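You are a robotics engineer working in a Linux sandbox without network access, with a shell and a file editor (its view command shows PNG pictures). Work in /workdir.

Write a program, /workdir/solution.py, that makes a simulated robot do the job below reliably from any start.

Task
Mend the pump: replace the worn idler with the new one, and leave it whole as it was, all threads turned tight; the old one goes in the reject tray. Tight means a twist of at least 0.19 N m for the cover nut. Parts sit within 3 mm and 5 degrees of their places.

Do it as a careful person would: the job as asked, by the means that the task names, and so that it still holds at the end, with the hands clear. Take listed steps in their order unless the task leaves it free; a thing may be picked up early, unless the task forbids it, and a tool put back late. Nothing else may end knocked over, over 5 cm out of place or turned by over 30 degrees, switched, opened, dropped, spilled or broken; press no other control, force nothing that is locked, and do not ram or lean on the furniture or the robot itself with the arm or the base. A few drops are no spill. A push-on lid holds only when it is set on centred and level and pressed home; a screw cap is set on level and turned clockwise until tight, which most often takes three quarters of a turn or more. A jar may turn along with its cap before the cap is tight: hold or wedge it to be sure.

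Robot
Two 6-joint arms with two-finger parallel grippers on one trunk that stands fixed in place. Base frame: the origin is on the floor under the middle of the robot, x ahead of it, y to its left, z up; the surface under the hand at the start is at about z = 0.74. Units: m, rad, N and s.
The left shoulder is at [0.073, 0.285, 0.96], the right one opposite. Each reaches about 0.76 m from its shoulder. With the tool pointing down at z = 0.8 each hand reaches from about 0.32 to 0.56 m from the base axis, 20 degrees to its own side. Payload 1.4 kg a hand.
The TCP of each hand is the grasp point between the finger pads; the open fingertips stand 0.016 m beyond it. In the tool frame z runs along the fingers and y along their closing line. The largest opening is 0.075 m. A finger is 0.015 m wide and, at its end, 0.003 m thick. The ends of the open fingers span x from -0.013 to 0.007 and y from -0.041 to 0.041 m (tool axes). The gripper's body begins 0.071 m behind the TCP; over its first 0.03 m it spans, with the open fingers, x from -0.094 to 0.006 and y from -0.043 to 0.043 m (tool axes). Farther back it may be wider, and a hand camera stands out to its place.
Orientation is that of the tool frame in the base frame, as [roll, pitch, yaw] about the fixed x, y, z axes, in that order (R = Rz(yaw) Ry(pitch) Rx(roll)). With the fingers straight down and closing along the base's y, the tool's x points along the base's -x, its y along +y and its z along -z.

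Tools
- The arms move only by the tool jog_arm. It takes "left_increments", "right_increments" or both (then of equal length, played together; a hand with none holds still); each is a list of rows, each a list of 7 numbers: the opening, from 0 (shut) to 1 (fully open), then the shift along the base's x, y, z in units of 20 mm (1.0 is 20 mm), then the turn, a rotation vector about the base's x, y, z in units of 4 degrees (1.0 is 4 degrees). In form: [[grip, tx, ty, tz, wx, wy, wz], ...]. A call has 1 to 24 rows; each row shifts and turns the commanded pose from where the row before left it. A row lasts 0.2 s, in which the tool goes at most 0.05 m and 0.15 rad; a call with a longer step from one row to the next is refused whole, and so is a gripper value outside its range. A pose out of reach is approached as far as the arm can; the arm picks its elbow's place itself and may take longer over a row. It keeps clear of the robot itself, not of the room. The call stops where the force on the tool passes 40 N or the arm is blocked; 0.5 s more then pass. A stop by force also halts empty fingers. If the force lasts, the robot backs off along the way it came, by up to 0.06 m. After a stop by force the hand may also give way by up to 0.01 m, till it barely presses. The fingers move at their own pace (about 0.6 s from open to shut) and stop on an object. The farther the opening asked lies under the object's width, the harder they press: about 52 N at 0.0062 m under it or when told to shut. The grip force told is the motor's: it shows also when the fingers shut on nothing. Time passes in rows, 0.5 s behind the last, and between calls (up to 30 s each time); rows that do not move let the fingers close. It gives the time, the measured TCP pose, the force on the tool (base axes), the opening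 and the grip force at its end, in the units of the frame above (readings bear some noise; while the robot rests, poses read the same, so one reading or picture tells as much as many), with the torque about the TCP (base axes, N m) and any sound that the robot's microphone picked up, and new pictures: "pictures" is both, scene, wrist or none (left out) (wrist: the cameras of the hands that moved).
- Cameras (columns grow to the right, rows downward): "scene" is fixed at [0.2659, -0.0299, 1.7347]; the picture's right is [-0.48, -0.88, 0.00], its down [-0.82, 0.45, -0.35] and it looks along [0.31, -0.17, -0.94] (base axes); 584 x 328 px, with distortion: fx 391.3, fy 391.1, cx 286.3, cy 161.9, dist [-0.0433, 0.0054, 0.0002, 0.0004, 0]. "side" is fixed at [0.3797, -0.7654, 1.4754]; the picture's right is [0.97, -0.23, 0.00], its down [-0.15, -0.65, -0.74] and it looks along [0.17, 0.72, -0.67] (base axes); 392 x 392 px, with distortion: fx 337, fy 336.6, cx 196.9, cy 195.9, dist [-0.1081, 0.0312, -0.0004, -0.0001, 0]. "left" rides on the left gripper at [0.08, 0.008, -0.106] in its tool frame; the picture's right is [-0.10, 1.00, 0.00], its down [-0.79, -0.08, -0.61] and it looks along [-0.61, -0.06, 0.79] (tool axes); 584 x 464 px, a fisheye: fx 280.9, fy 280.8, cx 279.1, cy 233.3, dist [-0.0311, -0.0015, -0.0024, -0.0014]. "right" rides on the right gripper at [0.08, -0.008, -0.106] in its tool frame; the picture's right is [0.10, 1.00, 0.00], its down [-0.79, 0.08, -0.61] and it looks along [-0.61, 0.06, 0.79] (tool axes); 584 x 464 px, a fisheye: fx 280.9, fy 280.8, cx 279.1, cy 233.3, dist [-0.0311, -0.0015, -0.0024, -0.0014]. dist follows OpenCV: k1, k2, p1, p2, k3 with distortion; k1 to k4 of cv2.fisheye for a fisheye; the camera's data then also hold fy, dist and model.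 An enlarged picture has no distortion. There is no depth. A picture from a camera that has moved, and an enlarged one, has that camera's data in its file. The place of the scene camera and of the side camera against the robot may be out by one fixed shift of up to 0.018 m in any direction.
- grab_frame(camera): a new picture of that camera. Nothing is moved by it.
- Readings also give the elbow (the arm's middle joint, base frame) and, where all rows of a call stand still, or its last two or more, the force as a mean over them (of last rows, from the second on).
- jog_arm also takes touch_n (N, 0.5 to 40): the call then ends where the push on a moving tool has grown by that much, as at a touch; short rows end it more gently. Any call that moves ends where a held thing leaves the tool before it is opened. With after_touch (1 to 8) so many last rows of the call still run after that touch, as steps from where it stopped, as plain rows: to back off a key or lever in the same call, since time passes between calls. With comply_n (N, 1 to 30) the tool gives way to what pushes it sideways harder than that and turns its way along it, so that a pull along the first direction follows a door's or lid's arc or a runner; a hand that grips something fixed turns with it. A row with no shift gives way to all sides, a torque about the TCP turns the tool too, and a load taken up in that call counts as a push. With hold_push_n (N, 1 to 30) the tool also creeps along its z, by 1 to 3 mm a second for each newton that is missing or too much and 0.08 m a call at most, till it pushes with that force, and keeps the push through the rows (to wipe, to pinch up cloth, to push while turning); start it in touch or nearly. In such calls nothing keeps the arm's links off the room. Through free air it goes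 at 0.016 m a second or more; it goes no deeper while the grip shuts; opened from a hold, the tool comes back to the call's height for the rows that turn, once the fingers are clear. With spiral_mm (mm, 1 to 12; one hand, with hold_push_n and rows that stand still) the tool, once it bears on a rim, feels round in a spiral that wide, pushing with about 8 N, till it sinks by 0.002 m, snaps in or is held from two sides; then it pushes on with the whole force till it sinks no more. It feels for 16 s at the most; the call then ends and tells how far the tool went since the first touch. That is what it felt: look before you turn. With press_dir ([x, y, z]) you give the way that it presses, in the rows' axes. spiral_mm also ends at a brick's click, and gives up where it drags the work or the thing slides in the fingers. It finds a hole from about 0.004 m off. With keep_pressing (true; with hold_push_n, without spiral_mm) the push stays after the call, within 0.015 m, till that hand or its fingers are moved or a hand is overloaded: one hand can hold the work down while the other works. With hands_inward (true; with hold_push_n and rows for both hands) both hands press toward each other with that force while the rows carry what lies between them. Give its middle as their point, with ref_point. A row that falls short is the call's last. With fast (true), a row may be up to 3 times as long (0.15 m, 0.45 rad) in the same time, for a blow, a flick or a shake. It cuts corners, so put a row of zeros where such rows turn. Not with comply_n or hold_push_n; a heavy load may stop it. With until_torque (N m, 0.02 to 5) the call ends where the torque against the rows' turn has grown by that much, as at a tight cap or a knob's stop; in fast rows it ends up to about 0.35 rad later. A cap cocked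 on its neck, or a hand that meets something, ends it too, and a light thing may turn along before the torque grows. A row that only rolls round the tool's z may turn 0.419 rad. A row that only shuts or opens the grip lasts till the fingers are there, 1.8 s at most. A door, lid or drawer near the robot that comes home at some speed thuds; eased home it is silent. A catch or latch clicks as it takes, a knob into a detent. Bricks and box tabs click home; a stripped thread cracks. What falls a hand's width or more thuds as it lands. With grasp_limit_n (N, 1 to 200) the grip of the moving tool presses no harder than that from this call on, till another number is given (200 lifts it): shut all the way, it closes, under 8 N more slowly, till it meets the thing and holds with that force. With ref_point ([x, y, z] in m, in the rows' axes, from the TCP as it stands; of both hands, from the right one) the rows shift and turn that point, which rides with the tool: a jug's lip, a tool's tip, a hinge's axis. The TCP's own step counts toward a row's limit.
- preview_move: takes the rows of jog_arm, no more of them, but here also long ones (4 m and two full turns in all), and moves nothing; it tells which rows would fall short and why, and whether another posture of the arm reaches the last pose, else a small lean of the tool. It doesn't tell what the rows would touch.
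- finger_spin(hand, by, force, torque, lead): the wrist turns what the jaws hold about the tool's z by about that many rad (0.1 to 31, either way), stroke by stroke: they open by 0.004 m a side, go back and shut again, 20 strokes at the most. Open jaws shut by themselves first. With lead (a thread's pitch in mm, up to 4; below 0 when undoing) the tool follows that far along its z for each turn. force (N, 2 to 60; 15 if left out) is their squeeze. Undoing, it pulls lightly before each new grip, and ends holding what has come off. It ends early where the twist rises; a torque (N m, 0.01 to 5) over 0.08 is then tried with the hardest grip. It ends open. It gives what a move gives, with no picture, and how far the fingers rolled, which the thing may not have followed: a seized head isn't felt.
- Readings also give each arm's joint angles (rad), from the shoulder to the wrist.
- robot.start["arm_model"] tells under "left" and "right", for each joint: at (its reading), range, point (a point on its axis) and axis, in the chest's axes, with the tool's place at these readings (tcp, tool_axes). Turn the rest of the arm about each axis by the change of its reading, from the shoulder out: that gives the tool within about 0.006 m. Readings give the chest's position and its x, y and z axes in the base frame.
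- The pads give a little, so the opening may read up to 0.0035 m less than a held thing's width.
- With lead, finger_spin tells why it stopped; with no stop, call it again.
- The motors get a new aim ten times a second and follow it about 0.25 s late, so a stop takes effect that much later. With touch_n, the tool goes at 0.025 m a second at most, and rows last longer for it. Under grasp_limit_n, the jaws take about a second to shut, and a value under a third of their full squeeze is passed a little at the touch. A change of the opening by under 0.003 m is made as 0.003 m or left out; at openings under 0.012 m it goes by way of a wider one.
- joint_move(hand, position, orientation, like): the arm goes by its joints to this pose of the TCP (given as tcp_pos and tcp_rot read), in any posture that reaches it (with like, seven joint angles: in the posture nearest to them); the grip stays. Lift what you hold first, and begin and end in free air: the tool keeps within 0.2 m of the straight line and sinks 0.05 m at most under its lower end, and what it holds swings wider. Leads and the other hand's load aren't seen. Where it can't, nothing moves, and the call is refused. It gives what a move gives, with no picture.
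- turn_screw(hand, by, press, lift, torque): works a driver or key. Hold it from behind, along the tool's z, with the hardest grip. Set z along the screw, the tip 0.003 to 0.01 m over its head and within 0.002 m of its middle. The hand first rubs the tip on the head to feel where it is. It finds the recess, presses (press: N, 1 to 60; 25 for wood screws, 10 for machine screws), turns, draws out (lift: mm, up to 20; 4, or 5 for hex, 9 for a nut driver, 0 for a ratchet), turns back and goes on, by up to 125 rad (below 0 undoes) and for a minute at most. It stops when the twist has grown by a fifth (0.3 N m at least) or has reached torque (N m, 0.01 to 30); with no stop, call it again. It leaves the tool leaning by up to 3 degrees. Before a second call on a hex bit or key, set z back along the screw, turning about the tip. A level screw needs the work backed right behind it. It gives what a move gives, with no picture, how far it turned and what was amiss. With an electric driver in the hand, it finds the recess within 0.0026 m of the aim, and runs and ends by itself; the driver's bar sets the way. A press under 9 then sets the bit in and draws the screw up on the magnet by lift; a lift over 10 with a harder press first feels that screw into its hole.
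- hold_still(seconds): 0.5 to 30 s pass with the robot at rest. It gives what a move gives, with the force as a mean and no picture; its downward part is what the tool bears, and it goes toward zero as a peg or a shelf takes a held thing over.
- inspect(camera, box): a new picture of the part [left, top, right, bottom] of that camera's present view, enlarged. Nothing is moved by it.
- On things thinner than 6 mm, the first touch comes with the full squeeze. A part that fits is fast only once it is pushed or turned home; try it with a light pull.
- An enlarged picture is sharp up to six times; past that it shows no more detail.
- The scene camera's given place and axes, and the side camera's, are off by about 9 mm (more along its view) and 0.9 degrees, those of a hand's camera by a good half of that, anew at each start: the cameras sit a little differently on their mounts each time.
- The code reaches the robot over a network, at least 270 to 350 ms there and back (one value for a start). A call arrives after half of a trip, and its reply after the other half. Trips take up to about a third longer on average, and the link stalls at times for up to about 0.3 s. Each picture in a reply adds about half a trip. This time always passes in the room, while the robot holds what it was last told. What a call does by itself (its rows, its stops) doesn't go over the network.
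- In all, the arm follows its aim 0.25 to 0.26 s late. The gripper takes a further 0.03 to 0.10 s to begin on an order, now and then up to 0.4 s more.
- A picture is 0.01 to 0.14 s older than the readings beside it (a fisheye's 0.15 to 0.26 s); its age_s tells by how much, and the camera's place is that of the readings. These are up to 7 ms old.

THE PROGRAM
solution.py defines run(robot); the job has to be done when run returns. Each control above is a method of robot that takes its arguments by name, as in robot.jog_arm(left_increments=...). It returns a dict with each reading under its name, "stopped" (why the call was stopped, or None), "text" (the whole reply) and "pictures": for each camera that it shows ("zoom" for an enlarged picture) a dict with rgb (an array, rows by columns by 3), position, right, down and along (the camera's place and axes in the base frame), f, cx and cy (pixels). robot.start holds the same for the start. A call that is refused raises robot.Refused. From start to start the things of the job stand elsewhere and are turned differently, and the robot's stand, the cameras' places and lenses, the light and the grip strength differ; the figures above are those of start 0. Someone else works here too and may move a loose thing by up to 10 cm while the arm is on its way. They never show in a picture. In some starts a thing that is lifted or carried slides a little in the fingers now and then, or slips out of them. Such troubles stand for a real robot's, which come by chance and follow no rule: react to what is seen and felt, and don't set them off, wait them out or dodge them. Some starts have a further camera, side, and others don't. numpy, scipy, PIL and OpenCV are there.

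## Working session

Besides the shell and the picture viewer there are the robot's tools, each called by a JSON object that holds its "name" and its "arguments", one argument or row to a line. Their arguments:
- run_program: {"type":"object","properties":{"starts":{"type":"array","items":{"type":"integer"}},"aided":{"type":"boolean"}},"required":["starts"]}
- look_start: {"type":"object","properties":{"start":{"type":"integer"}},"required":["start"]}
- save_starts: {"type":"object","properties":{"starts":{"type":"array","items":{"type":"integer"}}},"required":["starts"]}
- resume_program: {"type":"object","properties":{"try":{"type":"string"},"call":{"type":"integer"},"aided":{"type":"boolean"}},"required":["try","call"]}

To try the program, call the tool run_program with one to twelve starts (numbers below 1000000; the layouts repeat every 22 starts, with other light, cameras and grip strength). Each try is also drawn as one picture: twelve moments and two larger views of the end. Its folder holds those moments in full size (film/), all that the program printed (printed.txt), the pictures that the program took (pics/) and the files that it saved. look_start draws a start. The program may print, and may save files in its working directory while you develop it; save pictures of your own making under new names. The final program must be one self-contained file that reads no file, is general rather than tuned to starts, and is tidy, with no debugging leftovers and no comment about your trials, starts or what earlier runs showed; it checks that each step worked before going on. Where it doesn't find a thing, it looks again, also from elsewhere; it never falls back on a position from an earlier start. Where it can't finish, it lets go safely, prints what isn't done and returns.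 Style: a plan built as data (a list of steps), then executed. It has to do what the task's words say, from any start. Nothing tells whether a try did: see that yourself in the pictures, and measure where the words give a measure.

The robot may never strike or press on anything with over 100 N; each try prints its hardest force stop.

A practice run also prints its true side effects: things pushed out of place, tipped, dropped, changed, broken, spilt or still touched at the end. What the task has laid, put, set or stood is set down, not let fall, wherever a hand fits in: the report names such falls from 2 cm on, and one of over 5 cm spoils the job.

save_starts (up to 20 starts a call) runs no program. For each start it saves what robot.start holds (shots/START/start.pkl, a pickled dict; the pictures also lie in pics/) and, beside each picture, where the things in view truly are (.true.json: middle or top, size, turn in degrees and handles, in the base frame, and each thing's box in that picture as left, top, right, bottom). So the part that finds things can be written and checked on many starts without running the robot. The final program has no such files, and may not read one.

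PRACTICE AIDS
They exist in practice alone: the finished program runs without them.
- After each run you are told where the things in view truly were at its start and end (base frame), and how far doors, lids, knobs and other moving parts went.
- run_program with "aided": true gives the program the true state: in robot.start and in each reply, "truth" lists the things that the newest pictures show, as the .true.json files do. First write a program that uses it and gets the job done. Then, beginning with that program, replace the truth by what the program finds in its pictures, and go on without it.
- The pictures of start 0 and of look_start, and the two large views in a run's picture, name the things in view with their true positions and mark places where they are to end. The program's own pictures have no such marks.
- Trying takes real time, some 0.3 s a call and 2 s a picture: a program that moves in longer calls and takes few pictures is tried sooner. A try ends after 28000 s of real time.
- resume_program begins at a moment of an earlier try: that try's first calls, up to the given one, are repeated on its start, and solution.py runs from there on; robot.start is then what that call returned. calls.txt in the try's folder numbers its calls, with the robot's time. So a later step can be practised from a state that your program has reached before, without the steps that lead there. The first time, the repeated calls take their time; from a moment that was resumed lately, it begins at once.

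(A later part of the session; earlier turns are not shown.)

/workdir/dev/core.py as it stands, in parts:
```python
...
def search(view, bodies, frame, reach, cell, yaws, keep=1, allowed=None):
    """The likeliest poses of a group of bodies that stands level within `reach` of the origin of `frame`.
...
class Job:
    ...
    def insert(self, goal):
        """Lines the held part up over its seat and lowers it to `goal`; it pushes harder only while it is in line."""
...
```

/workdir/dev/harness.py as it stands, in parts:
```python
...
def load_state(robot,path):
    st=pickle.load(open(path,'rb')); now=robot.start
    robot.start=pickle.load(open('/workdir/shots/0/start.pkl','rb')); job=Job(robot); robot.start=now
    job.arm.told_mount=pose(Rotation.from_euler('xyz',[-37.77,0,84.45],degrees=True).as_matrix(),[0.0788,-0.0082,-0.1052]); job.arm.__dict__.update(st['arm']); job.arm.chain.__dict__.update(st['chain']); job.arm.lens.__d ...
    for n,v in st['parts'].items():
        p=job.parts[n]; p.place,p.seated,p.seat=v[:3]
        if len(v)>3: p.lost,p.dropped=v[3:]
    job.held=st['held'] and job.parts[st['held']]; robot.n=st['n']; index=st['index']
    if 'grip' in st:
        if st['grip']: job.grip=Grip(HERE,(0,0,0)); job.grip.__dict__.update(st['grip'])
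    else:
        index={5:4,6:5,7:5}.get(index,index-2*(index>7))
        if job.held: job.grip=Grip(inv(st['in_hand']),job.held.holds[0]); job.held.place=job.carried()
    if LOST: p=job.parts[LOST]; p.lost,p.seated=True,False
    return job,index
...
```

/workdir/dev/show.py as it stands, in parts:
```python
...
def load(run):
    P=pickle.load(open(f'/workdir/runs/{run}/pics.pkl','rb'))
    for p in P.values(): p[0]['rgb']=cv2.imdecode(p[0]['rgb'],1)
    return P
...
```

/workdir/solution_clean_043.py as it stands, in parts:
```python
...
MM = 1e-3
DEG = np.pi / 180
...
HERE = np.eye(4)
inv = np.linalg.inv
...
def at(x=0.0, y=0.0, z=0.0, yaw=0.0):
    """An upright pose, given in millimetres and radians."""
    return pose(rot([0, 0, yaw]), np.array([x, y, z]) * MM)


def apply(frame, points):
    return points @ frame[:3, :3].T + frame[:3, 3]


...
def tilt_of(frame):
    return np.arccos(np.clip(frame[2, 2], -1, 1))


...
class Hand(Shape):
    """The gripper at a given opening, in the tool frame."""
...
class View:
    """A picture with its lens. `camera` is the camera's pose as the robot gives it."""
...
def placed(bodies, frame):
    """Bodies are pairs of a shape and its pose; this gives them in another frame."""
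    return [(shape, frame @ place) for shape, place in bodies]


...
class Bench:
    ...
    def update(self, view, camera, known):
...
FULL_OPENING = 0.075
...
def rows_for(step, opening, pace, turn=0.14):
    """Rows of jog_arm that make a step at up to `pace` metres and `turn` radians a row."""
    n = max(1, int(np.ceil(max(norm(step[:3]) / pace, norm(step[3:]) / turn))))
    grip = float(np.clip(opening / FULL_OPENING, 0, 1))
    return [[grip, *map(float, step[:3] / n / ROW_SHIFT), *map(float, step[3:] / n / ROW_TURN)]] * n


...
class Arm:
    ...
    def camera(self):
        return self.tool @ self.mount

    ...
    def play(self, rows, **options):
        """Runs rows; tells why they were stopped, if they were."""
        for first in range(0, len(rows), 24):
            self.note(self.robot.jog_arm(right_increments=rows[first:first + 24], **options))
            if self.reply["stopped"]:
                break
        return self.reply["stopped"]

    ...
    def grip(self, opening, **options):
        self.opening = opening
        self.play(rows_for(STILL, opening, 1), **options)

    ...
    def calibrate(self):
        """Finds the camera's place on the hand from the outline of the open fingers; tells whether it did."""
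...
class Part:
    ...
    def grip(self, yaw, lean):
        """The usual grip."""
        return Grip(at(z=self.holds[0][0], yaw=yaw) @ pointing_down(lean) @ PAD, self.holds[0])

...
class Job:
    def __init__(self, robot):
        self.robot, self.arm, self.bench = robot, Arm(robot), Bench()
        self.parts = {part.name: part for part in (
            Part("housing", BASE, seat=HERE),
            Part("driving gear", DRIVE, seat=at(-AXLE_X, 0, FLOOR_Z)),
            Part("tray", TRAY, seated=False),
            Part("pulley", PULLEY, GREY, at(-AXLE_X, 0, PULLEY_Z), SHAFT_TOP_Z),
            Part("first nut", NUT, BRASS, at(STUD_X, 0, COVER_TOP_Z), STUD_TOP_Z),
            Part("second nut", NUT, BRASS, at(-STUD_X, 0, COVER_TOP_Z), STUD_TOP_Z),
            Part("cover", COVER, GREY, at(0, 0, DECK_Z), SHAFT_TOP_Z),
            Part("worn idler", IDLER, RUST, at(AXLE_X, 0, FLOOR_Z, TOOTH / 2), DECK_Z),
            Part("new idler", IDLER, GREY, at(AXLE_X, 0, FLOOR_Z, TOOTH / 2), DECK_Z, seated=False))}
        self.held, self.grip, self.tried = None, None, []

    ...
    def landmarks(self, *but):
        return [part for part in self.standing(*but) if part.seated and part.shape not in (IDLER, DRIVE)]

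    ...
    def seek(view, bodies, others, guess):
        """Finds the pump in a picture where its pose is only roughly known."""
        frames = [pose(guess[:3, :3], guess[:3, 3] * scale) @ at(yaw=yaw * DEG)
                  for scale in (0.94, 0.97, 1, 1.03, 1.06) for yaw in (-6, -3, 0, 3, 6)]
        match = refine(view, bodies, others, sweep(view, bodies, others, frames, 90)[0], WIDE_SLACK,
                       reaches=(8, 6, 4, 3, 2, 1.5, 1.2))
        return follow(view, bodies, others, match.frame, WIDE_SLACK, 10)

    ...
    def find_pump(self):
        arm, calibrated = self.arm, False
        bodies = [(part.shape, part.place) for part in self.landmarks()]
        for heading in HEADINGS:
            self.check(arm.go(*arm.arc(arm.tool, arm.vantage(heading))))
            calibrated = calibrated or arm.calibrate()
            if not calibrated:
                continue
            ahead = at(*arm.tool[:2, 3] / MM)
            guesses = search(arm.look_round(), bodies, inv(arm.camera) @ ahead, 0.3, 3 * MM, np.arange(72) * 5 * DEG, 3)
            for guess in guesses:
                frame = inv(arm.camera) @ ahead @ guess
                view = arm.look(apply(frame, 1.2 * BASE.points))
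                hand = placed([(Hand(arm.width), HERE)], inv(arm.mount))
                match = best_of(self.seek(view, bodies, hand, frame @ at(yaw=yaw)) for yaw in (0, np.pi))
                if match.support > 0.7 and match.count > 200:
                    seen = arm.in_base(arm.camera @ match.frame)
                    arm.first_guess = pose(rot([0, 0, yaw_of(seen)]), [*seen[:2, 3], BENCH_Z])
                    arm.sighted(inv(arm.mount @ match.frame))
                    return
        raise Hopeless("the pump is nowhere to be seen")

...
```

View /workdir/dev/m1.png

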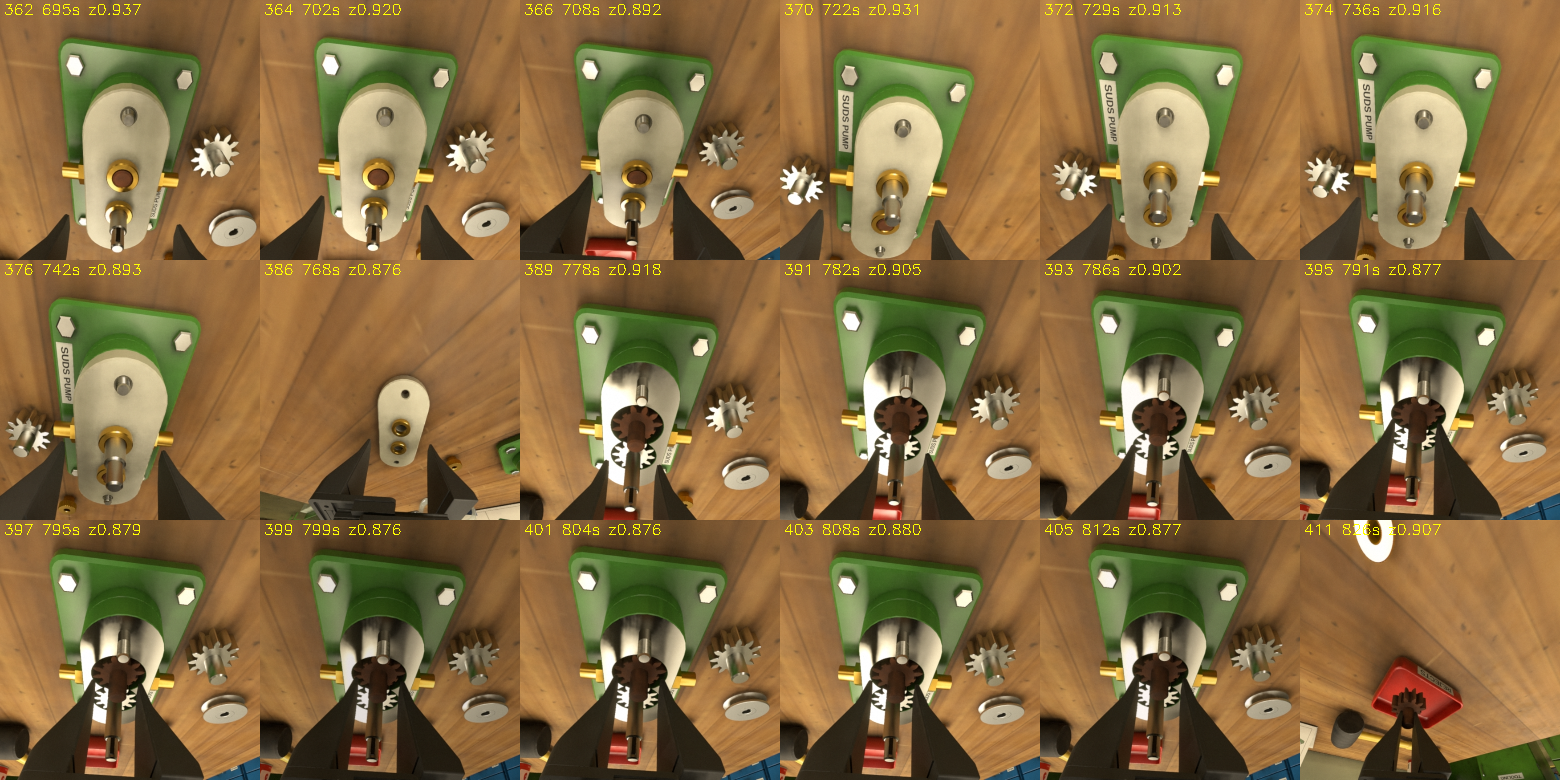

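View /workdir/dev/m2.png

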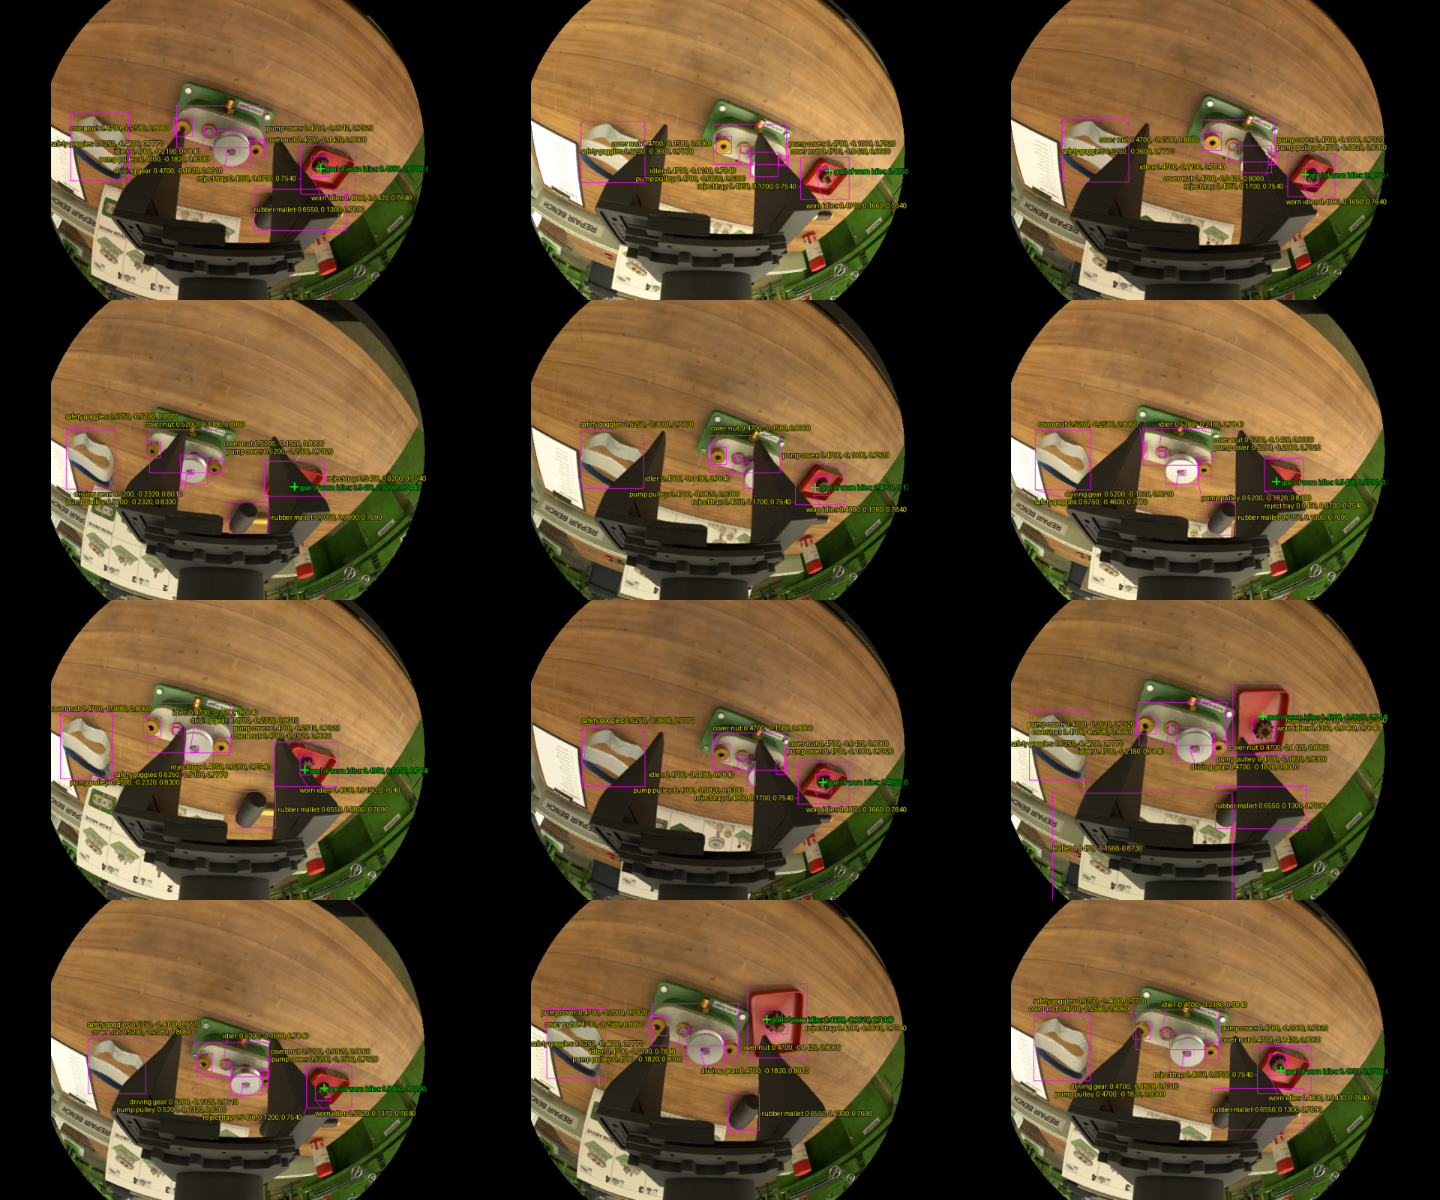

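```bash
cd /workdir && sed -n 335,387p runs/043_start1015/calls.txt | paste - - - ; python3 - <<'EOF'
import glob,json,cv2,numpy as np
ims=[]
for run,a,b in (('043_start1015',655,696),('042_start1000',655,790)):
    calls=[l.split() for l in open(f'runs/{run}/calls.txt')]
    shots=[(int(c[0]),float(c[1])) for c in calls if c[3] in('inspect','grab_frame')]
    files=[f for f in sorted(glob.glob(f'runs/{run}/pics/*.png')) if '/000_' not in f]
    for (n,t),f in zip(shots,files):
        if a<t<b:
            im=cv2.resize(cv2.imread(f),(200,200)); j=json.load(open(f[:-3]+'json'))
            cv2.putText(im,f'{run[-4:]} {n} {t:.0f}s',(3,14),0,.5,(0,255,255)); ims.append(im)
ims=ims[:32]; ims+=[ims[0]*0]*(-len(ims)%8)
cv2.imwrite('dev/m1.png',np.vstack([np.hstack(ims[i:i+8]) for i in range(0,len(ims),8)]))
EOF
for f in runs/040_*/log.txt runs/03[1367]_*/log.txt; do sed -n '/===== 6/,/===== 7/p' $f | grep -A3 '> lift(cover)' | grep -E "touch_n': (20|30)" | grep -i 'stop' | sed "s|^ *|${f:5:12} |" | cut -c1-230; done | head -30
```

```text
335 638.8 s inspect	336 640.7 s jog_arm	337 646.3 s jog_arm
338 649.3 s jog_arm	339 650.9 s jog_arm	340 652.0 s jog_arm
341 653.9 s jog_arm	342 654.2 s inspect	343 656.8 s jog_arm
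344 660.8 s jog_arm	345 661.1 s inspect	346 665.0 s jog_arm
347 665.3 s inspect	348 669.3 s jog_arm	349 669.6 s inspect
350 673.7 s jog_arm	351 674.1 s inspect	352 678.2 s jog_arm
353 678.5 s inspect	354 682.4 s jog_arm	355 684.1 s jog_arm
356 686.1 s jog_arm	357 688.5 s jog_arm	358 689.7 s jog_arm
359 691.5 s jog_arm	360 693.0 s jog_arm	361 694.5 s jog_arm
362 694.8 s inspect	363 701.2 s jog_arm	364 701.5 s inspect
365 707.9 s jog_arm	366 708.2 s inspect	367 713.3 s jog_arm
368 718.9 s jog_arm	369 721.7 s jog_arm	370 722.0 s inspect
371 728.6 s jog_arm	372 728.9 s inspect	373 735.5 s jog_arm
374 735.8 s inspect	375 741.9 s jog_arm	376 742.2 s inspect
377 748.4 s jog_arm	378 750.1 s jog_arm	379 754.1 s jog_arm
380 755.5 s jog_arm	381 760.3 s jog_arm	382 763.5 s jog_arm
383 765.0 s jog_arm	384 766.2 s jog_arm	385 768.1 s jog_arm
386 768.4 s inspect	387 772.7 s jog_arm	
```

View /workdir/dev/m1.png

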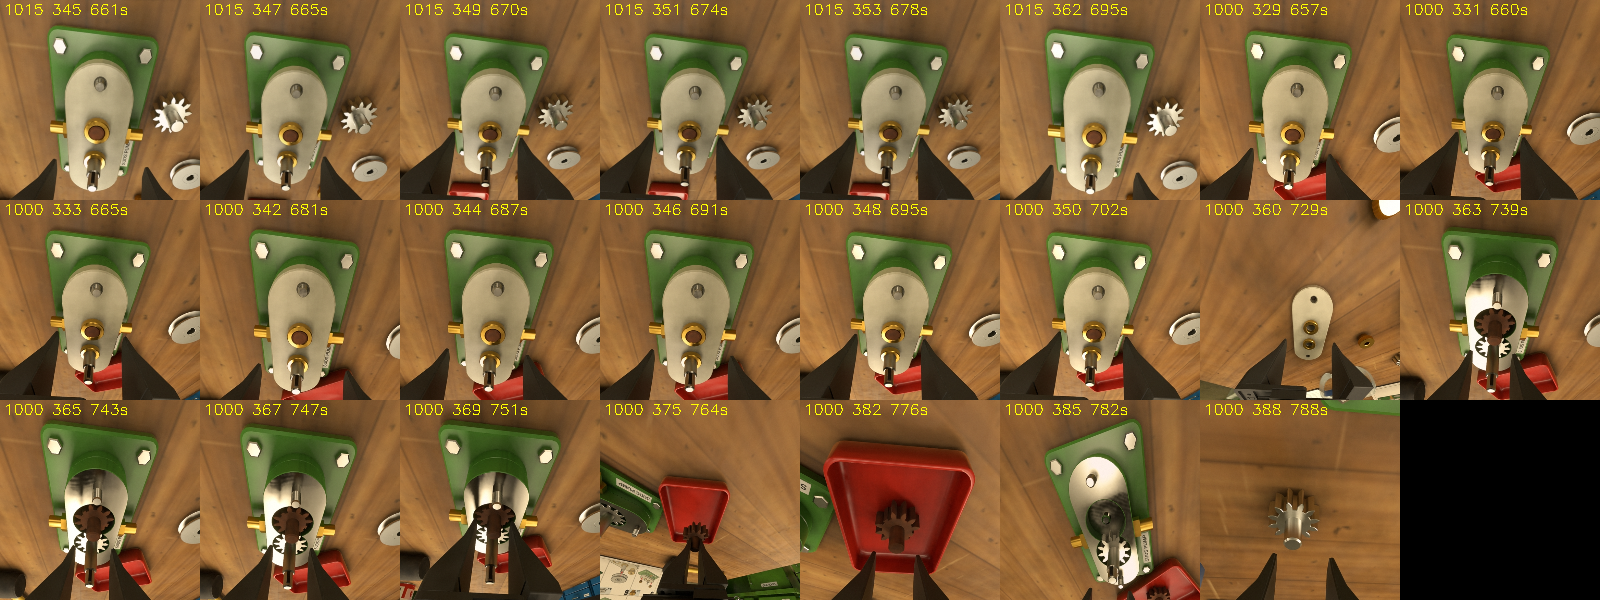

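```bash
cd /workdir && cat > solution.py <<'EOF'
def run(robot):
    print("\n".join(l for l in robot.start["text"].split("\n") if not l.startswith(("left_", "chest", "truth")))[:1500])
EOF
sed -n '/===== 6/,/===== 7/p' runs/040_start100/log.txt | cut -c1-260 | grep -A3 'lift(cover)'; grep -h -A2 '> lift(cover)' runs/0[34]*/log.txt | grep -E "touch_n': 30" | wc -l; grep -h '> lift(cover)' runs/0[34]*/log.txt | wc -l; grep -A3 -E '> lift\((cover|pulley|worn idler)\)' runs/0[134]*/log.txt | grep -B1 -E "touch_n': 30" | cut -c6-330 | sed 's/  */ /g' | head -30
```

```text
0
0
```

{"name": "resume_program", "arguments": {
  "try": "runs/043_start1015",
  "call": 355,
  "aided": true
}}

```text
start 1015: the program ran to its end; ended at 684 s after 0 calls; force stops 0; side effects: pump cover is still touched; picture: runs/044_start1015/film.png
truly, at the start (base frame, m): idler middle [0.439, -0.271, 0.76], turned 76.0 degrees; pump cover middle [0.52, -0.25, 0.792], turned -90.0 degrees; pump pulley middle [0.52, -0.232, 0.83], turned -90.0 degrees; cover nut middle [0.52, -0.192, 0.806], turned -90.0 degrees; cover nut middle [0.52, -0.308, 0.806], turned -90.0 degrees; pump scrap top [0.545, 0.02, 0.744], turned -87.0 degrees; reject tray middle [0.545, 0.02, 0.754], turned -87.0 degrees
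truly, at the end (base frame, m): driving gear middle [0.52, -0.232, 0.801], turned -90.0 degrees; idler middle [0.439, -0.271, 0.76], turned 76.0 degrees; pump cover middle [0.52, -0.25, 0.792], turned -90.0 degrees; pump pulley middle [0.376, -0.179, 0.748], turned -89.0 degrees; cover nut middle [0.434, -0.106, 0.75], turned -168.0 degrees; cover nut middle [0.465, -0.403, 0.75], turned -23.0 degrees; worn idler middle [0.521, -0.269, 0.784], turned 75.0 degrees; pump scrap top [0.545, 0.02, 0.744], turned -87.0 degrees; reject tray middle [0.545, 0.02, 0.754], turned -87.0 degrees; safety goggles middle [0.675, -0.51, 0.777], turned -102.0 degrees; rubber mallet middle [0.705, 0.08, 0.769], turned -86.0 degrees; leaflet middle [0.89, -0.319, 0.873], turned -89.0 degrees
time_s: 684.1
right_tcp_pos: [0.5216, -0.252, 0.7971]
right_tcp_rot: [3.112, 0.148, -1.541]
right_force: [-1.3, 0.3, 0.3]
right_mean force: [-1.68, 0.04, 0.26]
right_moment: [-0.05, 0.15, -0.05]
right_gripper_width: 0.0579
right_gripper_force: 52.9
right_joint angles: [0.143, 0.929, 0.0, 1.189, 1.038, 1.421, -1.461]
right_elbow: [0.2892, -0.2669, 1.1179]
right joints allow a turn about the tool's z of: [3.665, -0.524]
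```

{"name": "resume_program", "arguments": {
  "try": "runs/043_start1015",
  "call": 356,
  "aided": true
}}

```text
start 1015: the program ran to its end; ended at 686 s after 0 calls; force stops 0; side effects: pump cover is still touched; picture: runs/045_start1015/film.png
truly, at the start (base frame, m): idler middle [0.439, -0.271, 0.76], turned 76.0 degrees; pump cover middle [0.52, -0.25, 0.792], turned -90.0 degrees; pump pulley middle [0.52, -0.232, 0.83], turned -90.0 degrees; cover nut middle [0.52, -0.192, 0.806], turned -90.0 degrees; cover nut middle [0.52, -0.308, 0.806], turned -90.0 degrees; pump scrap top [0.545, 0.02, 0.744], turned -87.0 degrees; reject tray middle [0.545, 0.02, 0.754], turned -87.0 degrees
truly, at the end (base frame, m): driving gear middle [0.52, -0.232, 0.801], turned -90.0 degrees; idler middle [0.439, -0.271, 0.76], turned 76.0 degrees; pump cover middle [0.52, -0.25, 0.792], turned -90.0 degrees; pump pulley middle [0.376, -0.179, 0.748], turned -89.0 degrees; cover nut middle [0.434, -0.106, 0.75], turned -168.0 degrees; cover nut middle [0.465, -0.403, 0.75], turned -23.0 degrees; worn idler middle [0.521, -0.269, 0.784], turned 75.0 degrees; pump scrap top [0.545, 0.02, 0.744], turned -87.0 degrees; reject tray middle [0.545, 0.02, 0.754], turned -87.0 degrees; safety goggles middle [0.675, -0.51, 0.777], turned -102.0 degrees; rubber mallet middle [0.705, 0.08, 0.769], turned -86.0 degrees; leaflet middle [0.89, -0.319, 0.873], turned -89.0 degrees
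time_s: 686.1
right_tcp_pos: [0.5215, -0.2513, 0.7981]
right_tcp_rot: [3.11, 0.148, -1.539]
right_force: [-1.6, -1.3, -5.7]
right_moment: [0.02, 0.24, 0.01]
right_gripper_width: 0.0579
right_gripper_force: 52.9
right_joint angles: [0.145, 0.929, 0.0, 1.185, 1.044, 1.421, -1.461]
right_elbow: [0.289, -0.267, 1.1179]
right joints allow a turn about the tool's z of: [3.665, -0.524]
stopped in row 6 (right hand): the force on the tool changed by as much as was asked; the commanded pose now lies on the row's line, as far along as the tool got
```

{"name": "resume_program", "arguments": {
  "try": "runs/043_start1015",
  "call": 357,
  "aided": true
}}

```text
start 1015: the program ran to its end; ended at 689 s after 0 calls; force stops 1, the hardest at 40 N; side effects: pump cover is still touched; picture: runs/046_start1015/film.png
truly, at the start (base frame, m): idler middle [0.439, -0.271, 0.76], turned 76.0 degrees; pump cover middle [0.52, -0.25, 0.792], turned -90.0 degrees; pump pulley middle [0.52, -0.232, 0.83], turned -90.0 degrees; cover nut middle [0.52, -0.192, 0.806], turned -90.0 degrees; cover nut middle [0.52, -0.308, 0.806], turned -90.0 degrees; pump scrap top [0.545, 0.02, 0.744], turned -87.0 degrees; reject tray middle [0.545, 0.02, 0.754], turned -87.0 degrees
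truly, at the end (base frame, m): driving gear middle [0.52, -0.232, 0.801], turned -90.0 degrees; idler middle [0.439, -0.271, 0.76], turned 76.0 degrees; pump cover middle [0.52, -0.25, 0.792], turned -90.0 degrees; pump pulley middle [0.376, -0.179, 0.748], turned -89.0 degrees; cover nut middle [0.434, -0.106, 0.75], turned -168.0 degrees; cover nut middle [0.465, -0.403, 0.75], turned -23.0 degrees; worn idler middle [0.521, -0.269, 0.784], turned 75.0 degrees; pump scrap top [0.545, 0.02, 0.744], turned -87.0 degrees; reject tray middle [0.545, 0.02, 0.754], turned -87.0 degrees; safety goggles middle [0.675, -0.51, 0.777], turned -102.0 degrees; rubber mallet middle [0.705, 0.08, 0.769], turned -86.0 degrees; leaflet middle [0.89, -0.319, 0.873], turned -89.0 degrees
time_s: 688.5
right_tcp_pos: [0.5213, -0.2506, 0.7987]
right_tcp_rot: [3.105, 0.154, -1.538]
right_force: [4.7, -0.9, -7.3]
right_moment: [-0.03, 1.63, 0.04]
right_gripper_width: 0.0579
right_gripper_force: 52.9
right_joint angles: [0.145, 0.932, 0.0, 1.176, 1.052, 1.415, -1.463]
right_elbow: [0.289, -0.267, 1.1179]
right joints allow a turn about the tool's z of: [3.665, -0.524]
stops so far: 1, the hardest at 40 N
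stopped in row 8 (right hand): the force on the tool passed its limit at 40 N (the readings are from after the stop); the commanded pose is now the measured one
```

```bash
cd /workdir && cp solution_clean_043.py solution.py
```

```text
(no output)
```

```bash
cd /workdir && sed '/^def run(robot)/,$d' solution_clean_043.py > solution.py && cat >> solution.py <<'EOF'
def run(robot):
    import json,glob
    np.set_printoptions(precision=1,suppress=True)
    def pic(f):
        p=json.load(open(f[:-3]+'json')); p['rgb']=cv2.imread(f)[...,::-1].copy(); return View(p)
    import pickle
    now=robot.start; st=pickle.load(open('/workdir/shots/0/start.pkl','rb')); st.update({k:v for k,v in now.items() if k!='pictures'})
    st['pictures']=robot.grab_frame(camera='right')['pictures']; robot.start=st
    job=Job(robot); arm=job.arm
    for n in ('pulley','first nut','second nut'): job.parts[n].place=None
    shut=View(robot.inspect(camera='right',box=[160,110,400,350])['pictures']['zoom'])
    arm.opening=0
    bodies=[(p.shape,p.place) for p in job.landmarks()]
    arm.first_guess=at(520,-250,740,-np.pi/2)
    guess=inv(arm.camera)
    arm.grip(FULL_OPENING); arm.play(rows_for(np.r_[0,0,0.12,0,0,0],FULL_OPENING,0.02)); print('calibrated',arm.calibrate())
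    files=[f for f in sorted(glob.glob('/workdir/runs/043_start1015/pics/*.png')) if '/000_' not in f]
    shots=[int(l.split()[0]) for l in open('/workdir/runs/043_start1015/calls.txt') if l.split()[3] in('inspect','grab_frame')]
    for name,v,w in [(n,pic(files[shots.index(n)]),0.075) for n in (347,349,351,353,366,376)]+[('shut',shut,0.0579)]:
        m=job.seek(v,bodies,placed([(Hand(w),HERE)],inv(arm.mount)),inv(v.camera@inv(arm.told_mount)@arm.mount)@arm.first_guess)
        T=inv(arm.mount@m.frame)
        print(name,'%.2f'%m.support,T[:3,3]*1e3,'lean %.1f'%(180-tilt_of(T)/DEG),'tips',apply(T,np.array([(x,s*w*500,16) for s in(1,-1) for x in(5,-7.4)])*MM)[:,1:].ravel()*1e3)
    cv2.imwrite('/workdir/dev/m1.png',cv2.resize(shut.rgb[...,::-1],(900,900)))
EOF
```

```text
(no output)
```

{"name": "resume_program", "arguments": {
  "try": "runs/043_start1015",
  "call": 355,
  "aided": true
}}

```text
start 1015: the program ran to its end; ended at 689 s after 5 calls; force stops 0; side effects: none; picture: runs/047_start1015/film.png
truly, at the start (base frame, m): idler middle [0.439, -0.271, 0.76], turned 76.0 degrees; pump cover middle [0.52, -0.25, 0.792], turned -90.0 degrees; pump pulley middle [0.52, -0.232, 0.83], turned -90.0 degrees; cover nut middle [0.52, -0.192, 0.806], turned -90.0 degrees; cover nut middle [0.52, -0.308, 0.806], turned -90.0 degrees; pump scrap top [0.545, 0.02, 0.744], turned -87.0 degrees; reject tray middle [0.545, 0.02, 0.754], turned -87.0 degrees
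truly, at the end (base frame, m): driving gear middle [0.52, -0.232, 0.801], turned -90.0 degrees; idler middle [0.439, -0.271, 0.76], turned 76.0 degrees; pump cover middle [0.52, -0.25, 0.792], turned -90.0 degrees; pump pulley middle [0.376, -0.179, 0.748], turned -89.0 degrees; cover nut middle [0.434, -0.106, 0.75], turned -168.0 degrees; cover nut middle [0.465, -0.403, 0.75], turned -23.0 degrees; worn idler middle [0.521, -0.269, 0.784], turned 75.0 degrees; pump scrap top [0.545, 0.02, 0.744], turned -87.0 degrees; safety goggles middle [0.675, -0.51, 0.777], turned -102.0 degrees; reject tray middle [0.545, 0.02, 0.754], turned -87.0 degrees; rubber mallet middle [0.705, 0.08, 0.769], turned -86.0 degrees; leaflet middle [0.89, -0.319, 0.873], turned -89.0 degrees
calibrated True
347 0.89 [ 2.1  2.  89. ] lean 10.1 tips [-35.4  72.2 -35.5  74.4  39.6  72.6  39.5  74.8]
349 0.85 [ 3.8  1.2 66.3] lean 10.4 tips [-36.3  49.6 -36.4  51.9  38.7  49.7  38.6  51.9]
351 0.85 [ 3.9  2.  66.4] lean 9.9 tips [-35.4  49.5 -35.5  51.6  39.6  50.   39.5  52.1]
353 0.84 [ 3.5  1.  66.5] lean 9.8 tips [-36.5  50.  -36.5  52.1  38.5  49.9  38.5  52. ]
366 0.85 [ 1.9  0.6 64.4] lean 11.3 tips [-37.1  48.3 -37.1  50.8  37.8  47.1  37.9  49.5]
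376 0.80 [-5.5 -0.6 68.6] lean 10.1 tips [ 36.9  52.   37.   54.2 -38.1  51.9 -38.   54. ]
shut 0.84 [ 2.9  0.2 59. ] lean 10.1 tips [-28.8  42.4 -28.9  44.6  29.1  42.3  29.   44.4]
```

```bash
cd /workdir && cp solution.py dev/probe_cover.py && cp solution_clean_043.py solution.py
```

```text
(no output)
```

View /workdir/dev/m1.png

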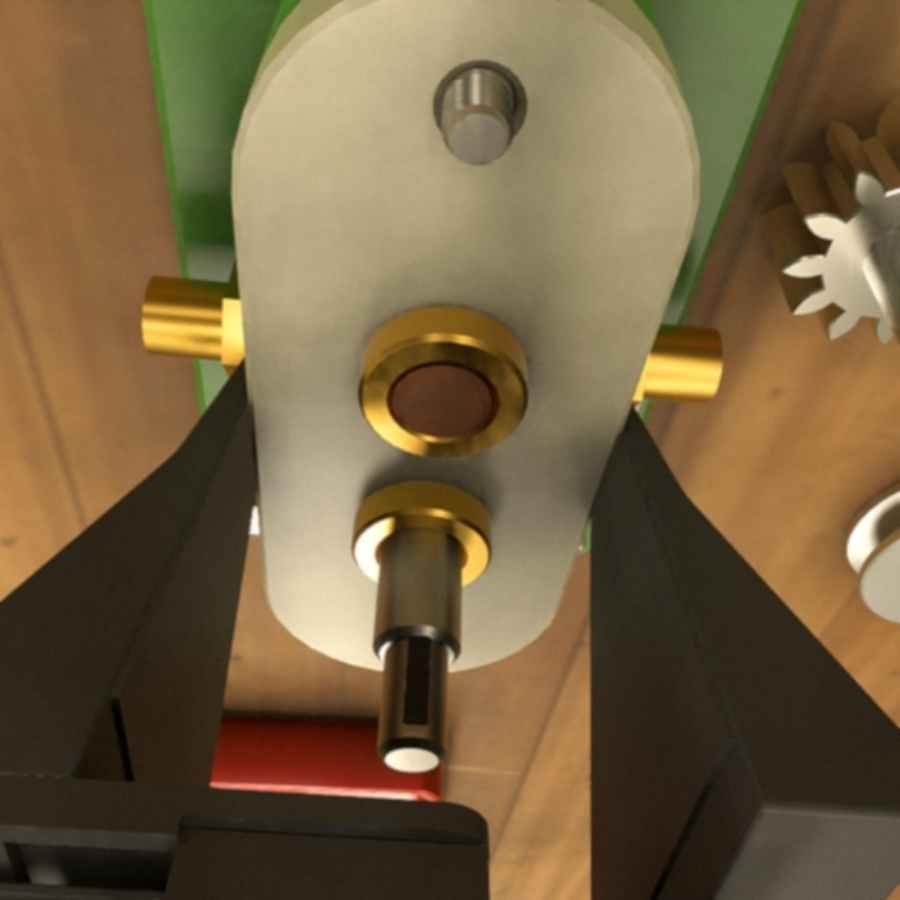

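```bash
cd /workdir && python3 - <<'EOF'
import glob,re,numpy as np
Z=[]
for f in sorted(glob.glob('runs/03*/log.txt')+glob.glob('runs/040*/log.txt')):
    log=open(f).read()
    if '===== 11' not in log: continue
    m=re.search(r'> insert.*?hand \[([^\]]*)\]',log[log.index('===== 11'):],re.S)
    if m: Z.append(float(m.group(1).split()[2]))
Z=np.array(Z)-(9+12*np.cos(np.radians(10))); print(len(Z),'deeper than aimed:',np.sort(Z).round(1),Z.mean(),Z.std())
n=k=0
for f in sorted(glob.glob('runs/0[134]*/log.txt')):
    log=open(f).read()
    m=re.search(r"park \('cover',\).*?> lift\(\)[^\n]*\n([^\n]*)\n([^\n]*)",log,re.S)
    if m:
        n+=1
        if 'stopped' in m.group(1): k+=1; print(f,m.group(1).strip()[:150],'||',m.group(2).strip()[:150])
print(n,k)
EOF
```

```text
46 deeper than aimed: [-2.6 -2.6 -2.3 -2.  -1.9 -1.8 -1.3 -1.2 -1.2 -1.1 -1.1 -1.1 -1.  -0.9
 -0.9 -0.8 -0.8 -0.8 -0.7 -0.7 -0.6 -0.6 -0.6 -0.5 -0.4 -0.2 -0.1 -0.
  0.   0.   0.1  0.1  0.2  0.2  0.4  0.5  0.6  0.6  0.7  0.7  0.8  0.9
  1.9  3.6  3.7  7.8] -0.14399738397258077 1.7307529885493196
runs/031_start27/log.txt #747 {'touch_n': 25} t1441.0 F[3.1, 0.1, -4.6] M[0.1, 0.51, 0.08] w0.0578 g59.7 stopped in row 7 (right hand): the force on the tool changed by as muc || #748 {'touch_n': 32} t1443.3 F[10.9, 0.8, 0.6] M[-0.21, 2.34, 0.02] w0.0578 g60.3 stopped in row 7 (right hand): the force on the tool changed by as m
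runs/031_start31/log.txt #354 {'touch_n': 25} t677.5 F[-1.6, -0.4, -0.2] M[-0.05, 0.01, 0.01] w0.0081 g54.3 stopped in row 9 (right hand): the held thing left the tool; the co || #355 {'touch_n': 32} t680.5 F[1.7, 0.2, -5.5] M[-0.03, -0.06, 0.01] w0.0081 g55.1
runs/031_start35/log.txt #339 {'touch_n': 25} t651.2 F[9.4, 2.9, 0.7] M[-0.28, 1.51, 0.08] w0.058 g56.2 stopped in row 6 (right hand): the force on the tool changed by as much || #340 {'touch_n': 32} t653.5 F[3.6, 0.9, -6.1] M[-0.23, 0.9, 0.06] w0.058 g56.7 stopped in row 7 (right hand): the force on the tool changed by as much
runs/036_start58/log.txt #379 {'touch_n': 20} t720.7 F[0.1, 0.7, 0.5] M[-0.07, -0.04, 0.01] w0.0087 g49.5 stopped in row 11 (right hand): the held thing left the tool; the com || #381 {'touch_n': 10} t723.6 F[-5.4, -1.4, -0.6] M[0.0, -0.04, 0.06] w0.0084 g49.8 stopped in row 5 (right hand): the force on the tool changed by as m
69 4
```

```bash
cd /workdir && cmp solution.py solution_clean_043.py && echo "final file in place"
```

```text
final file in place
```

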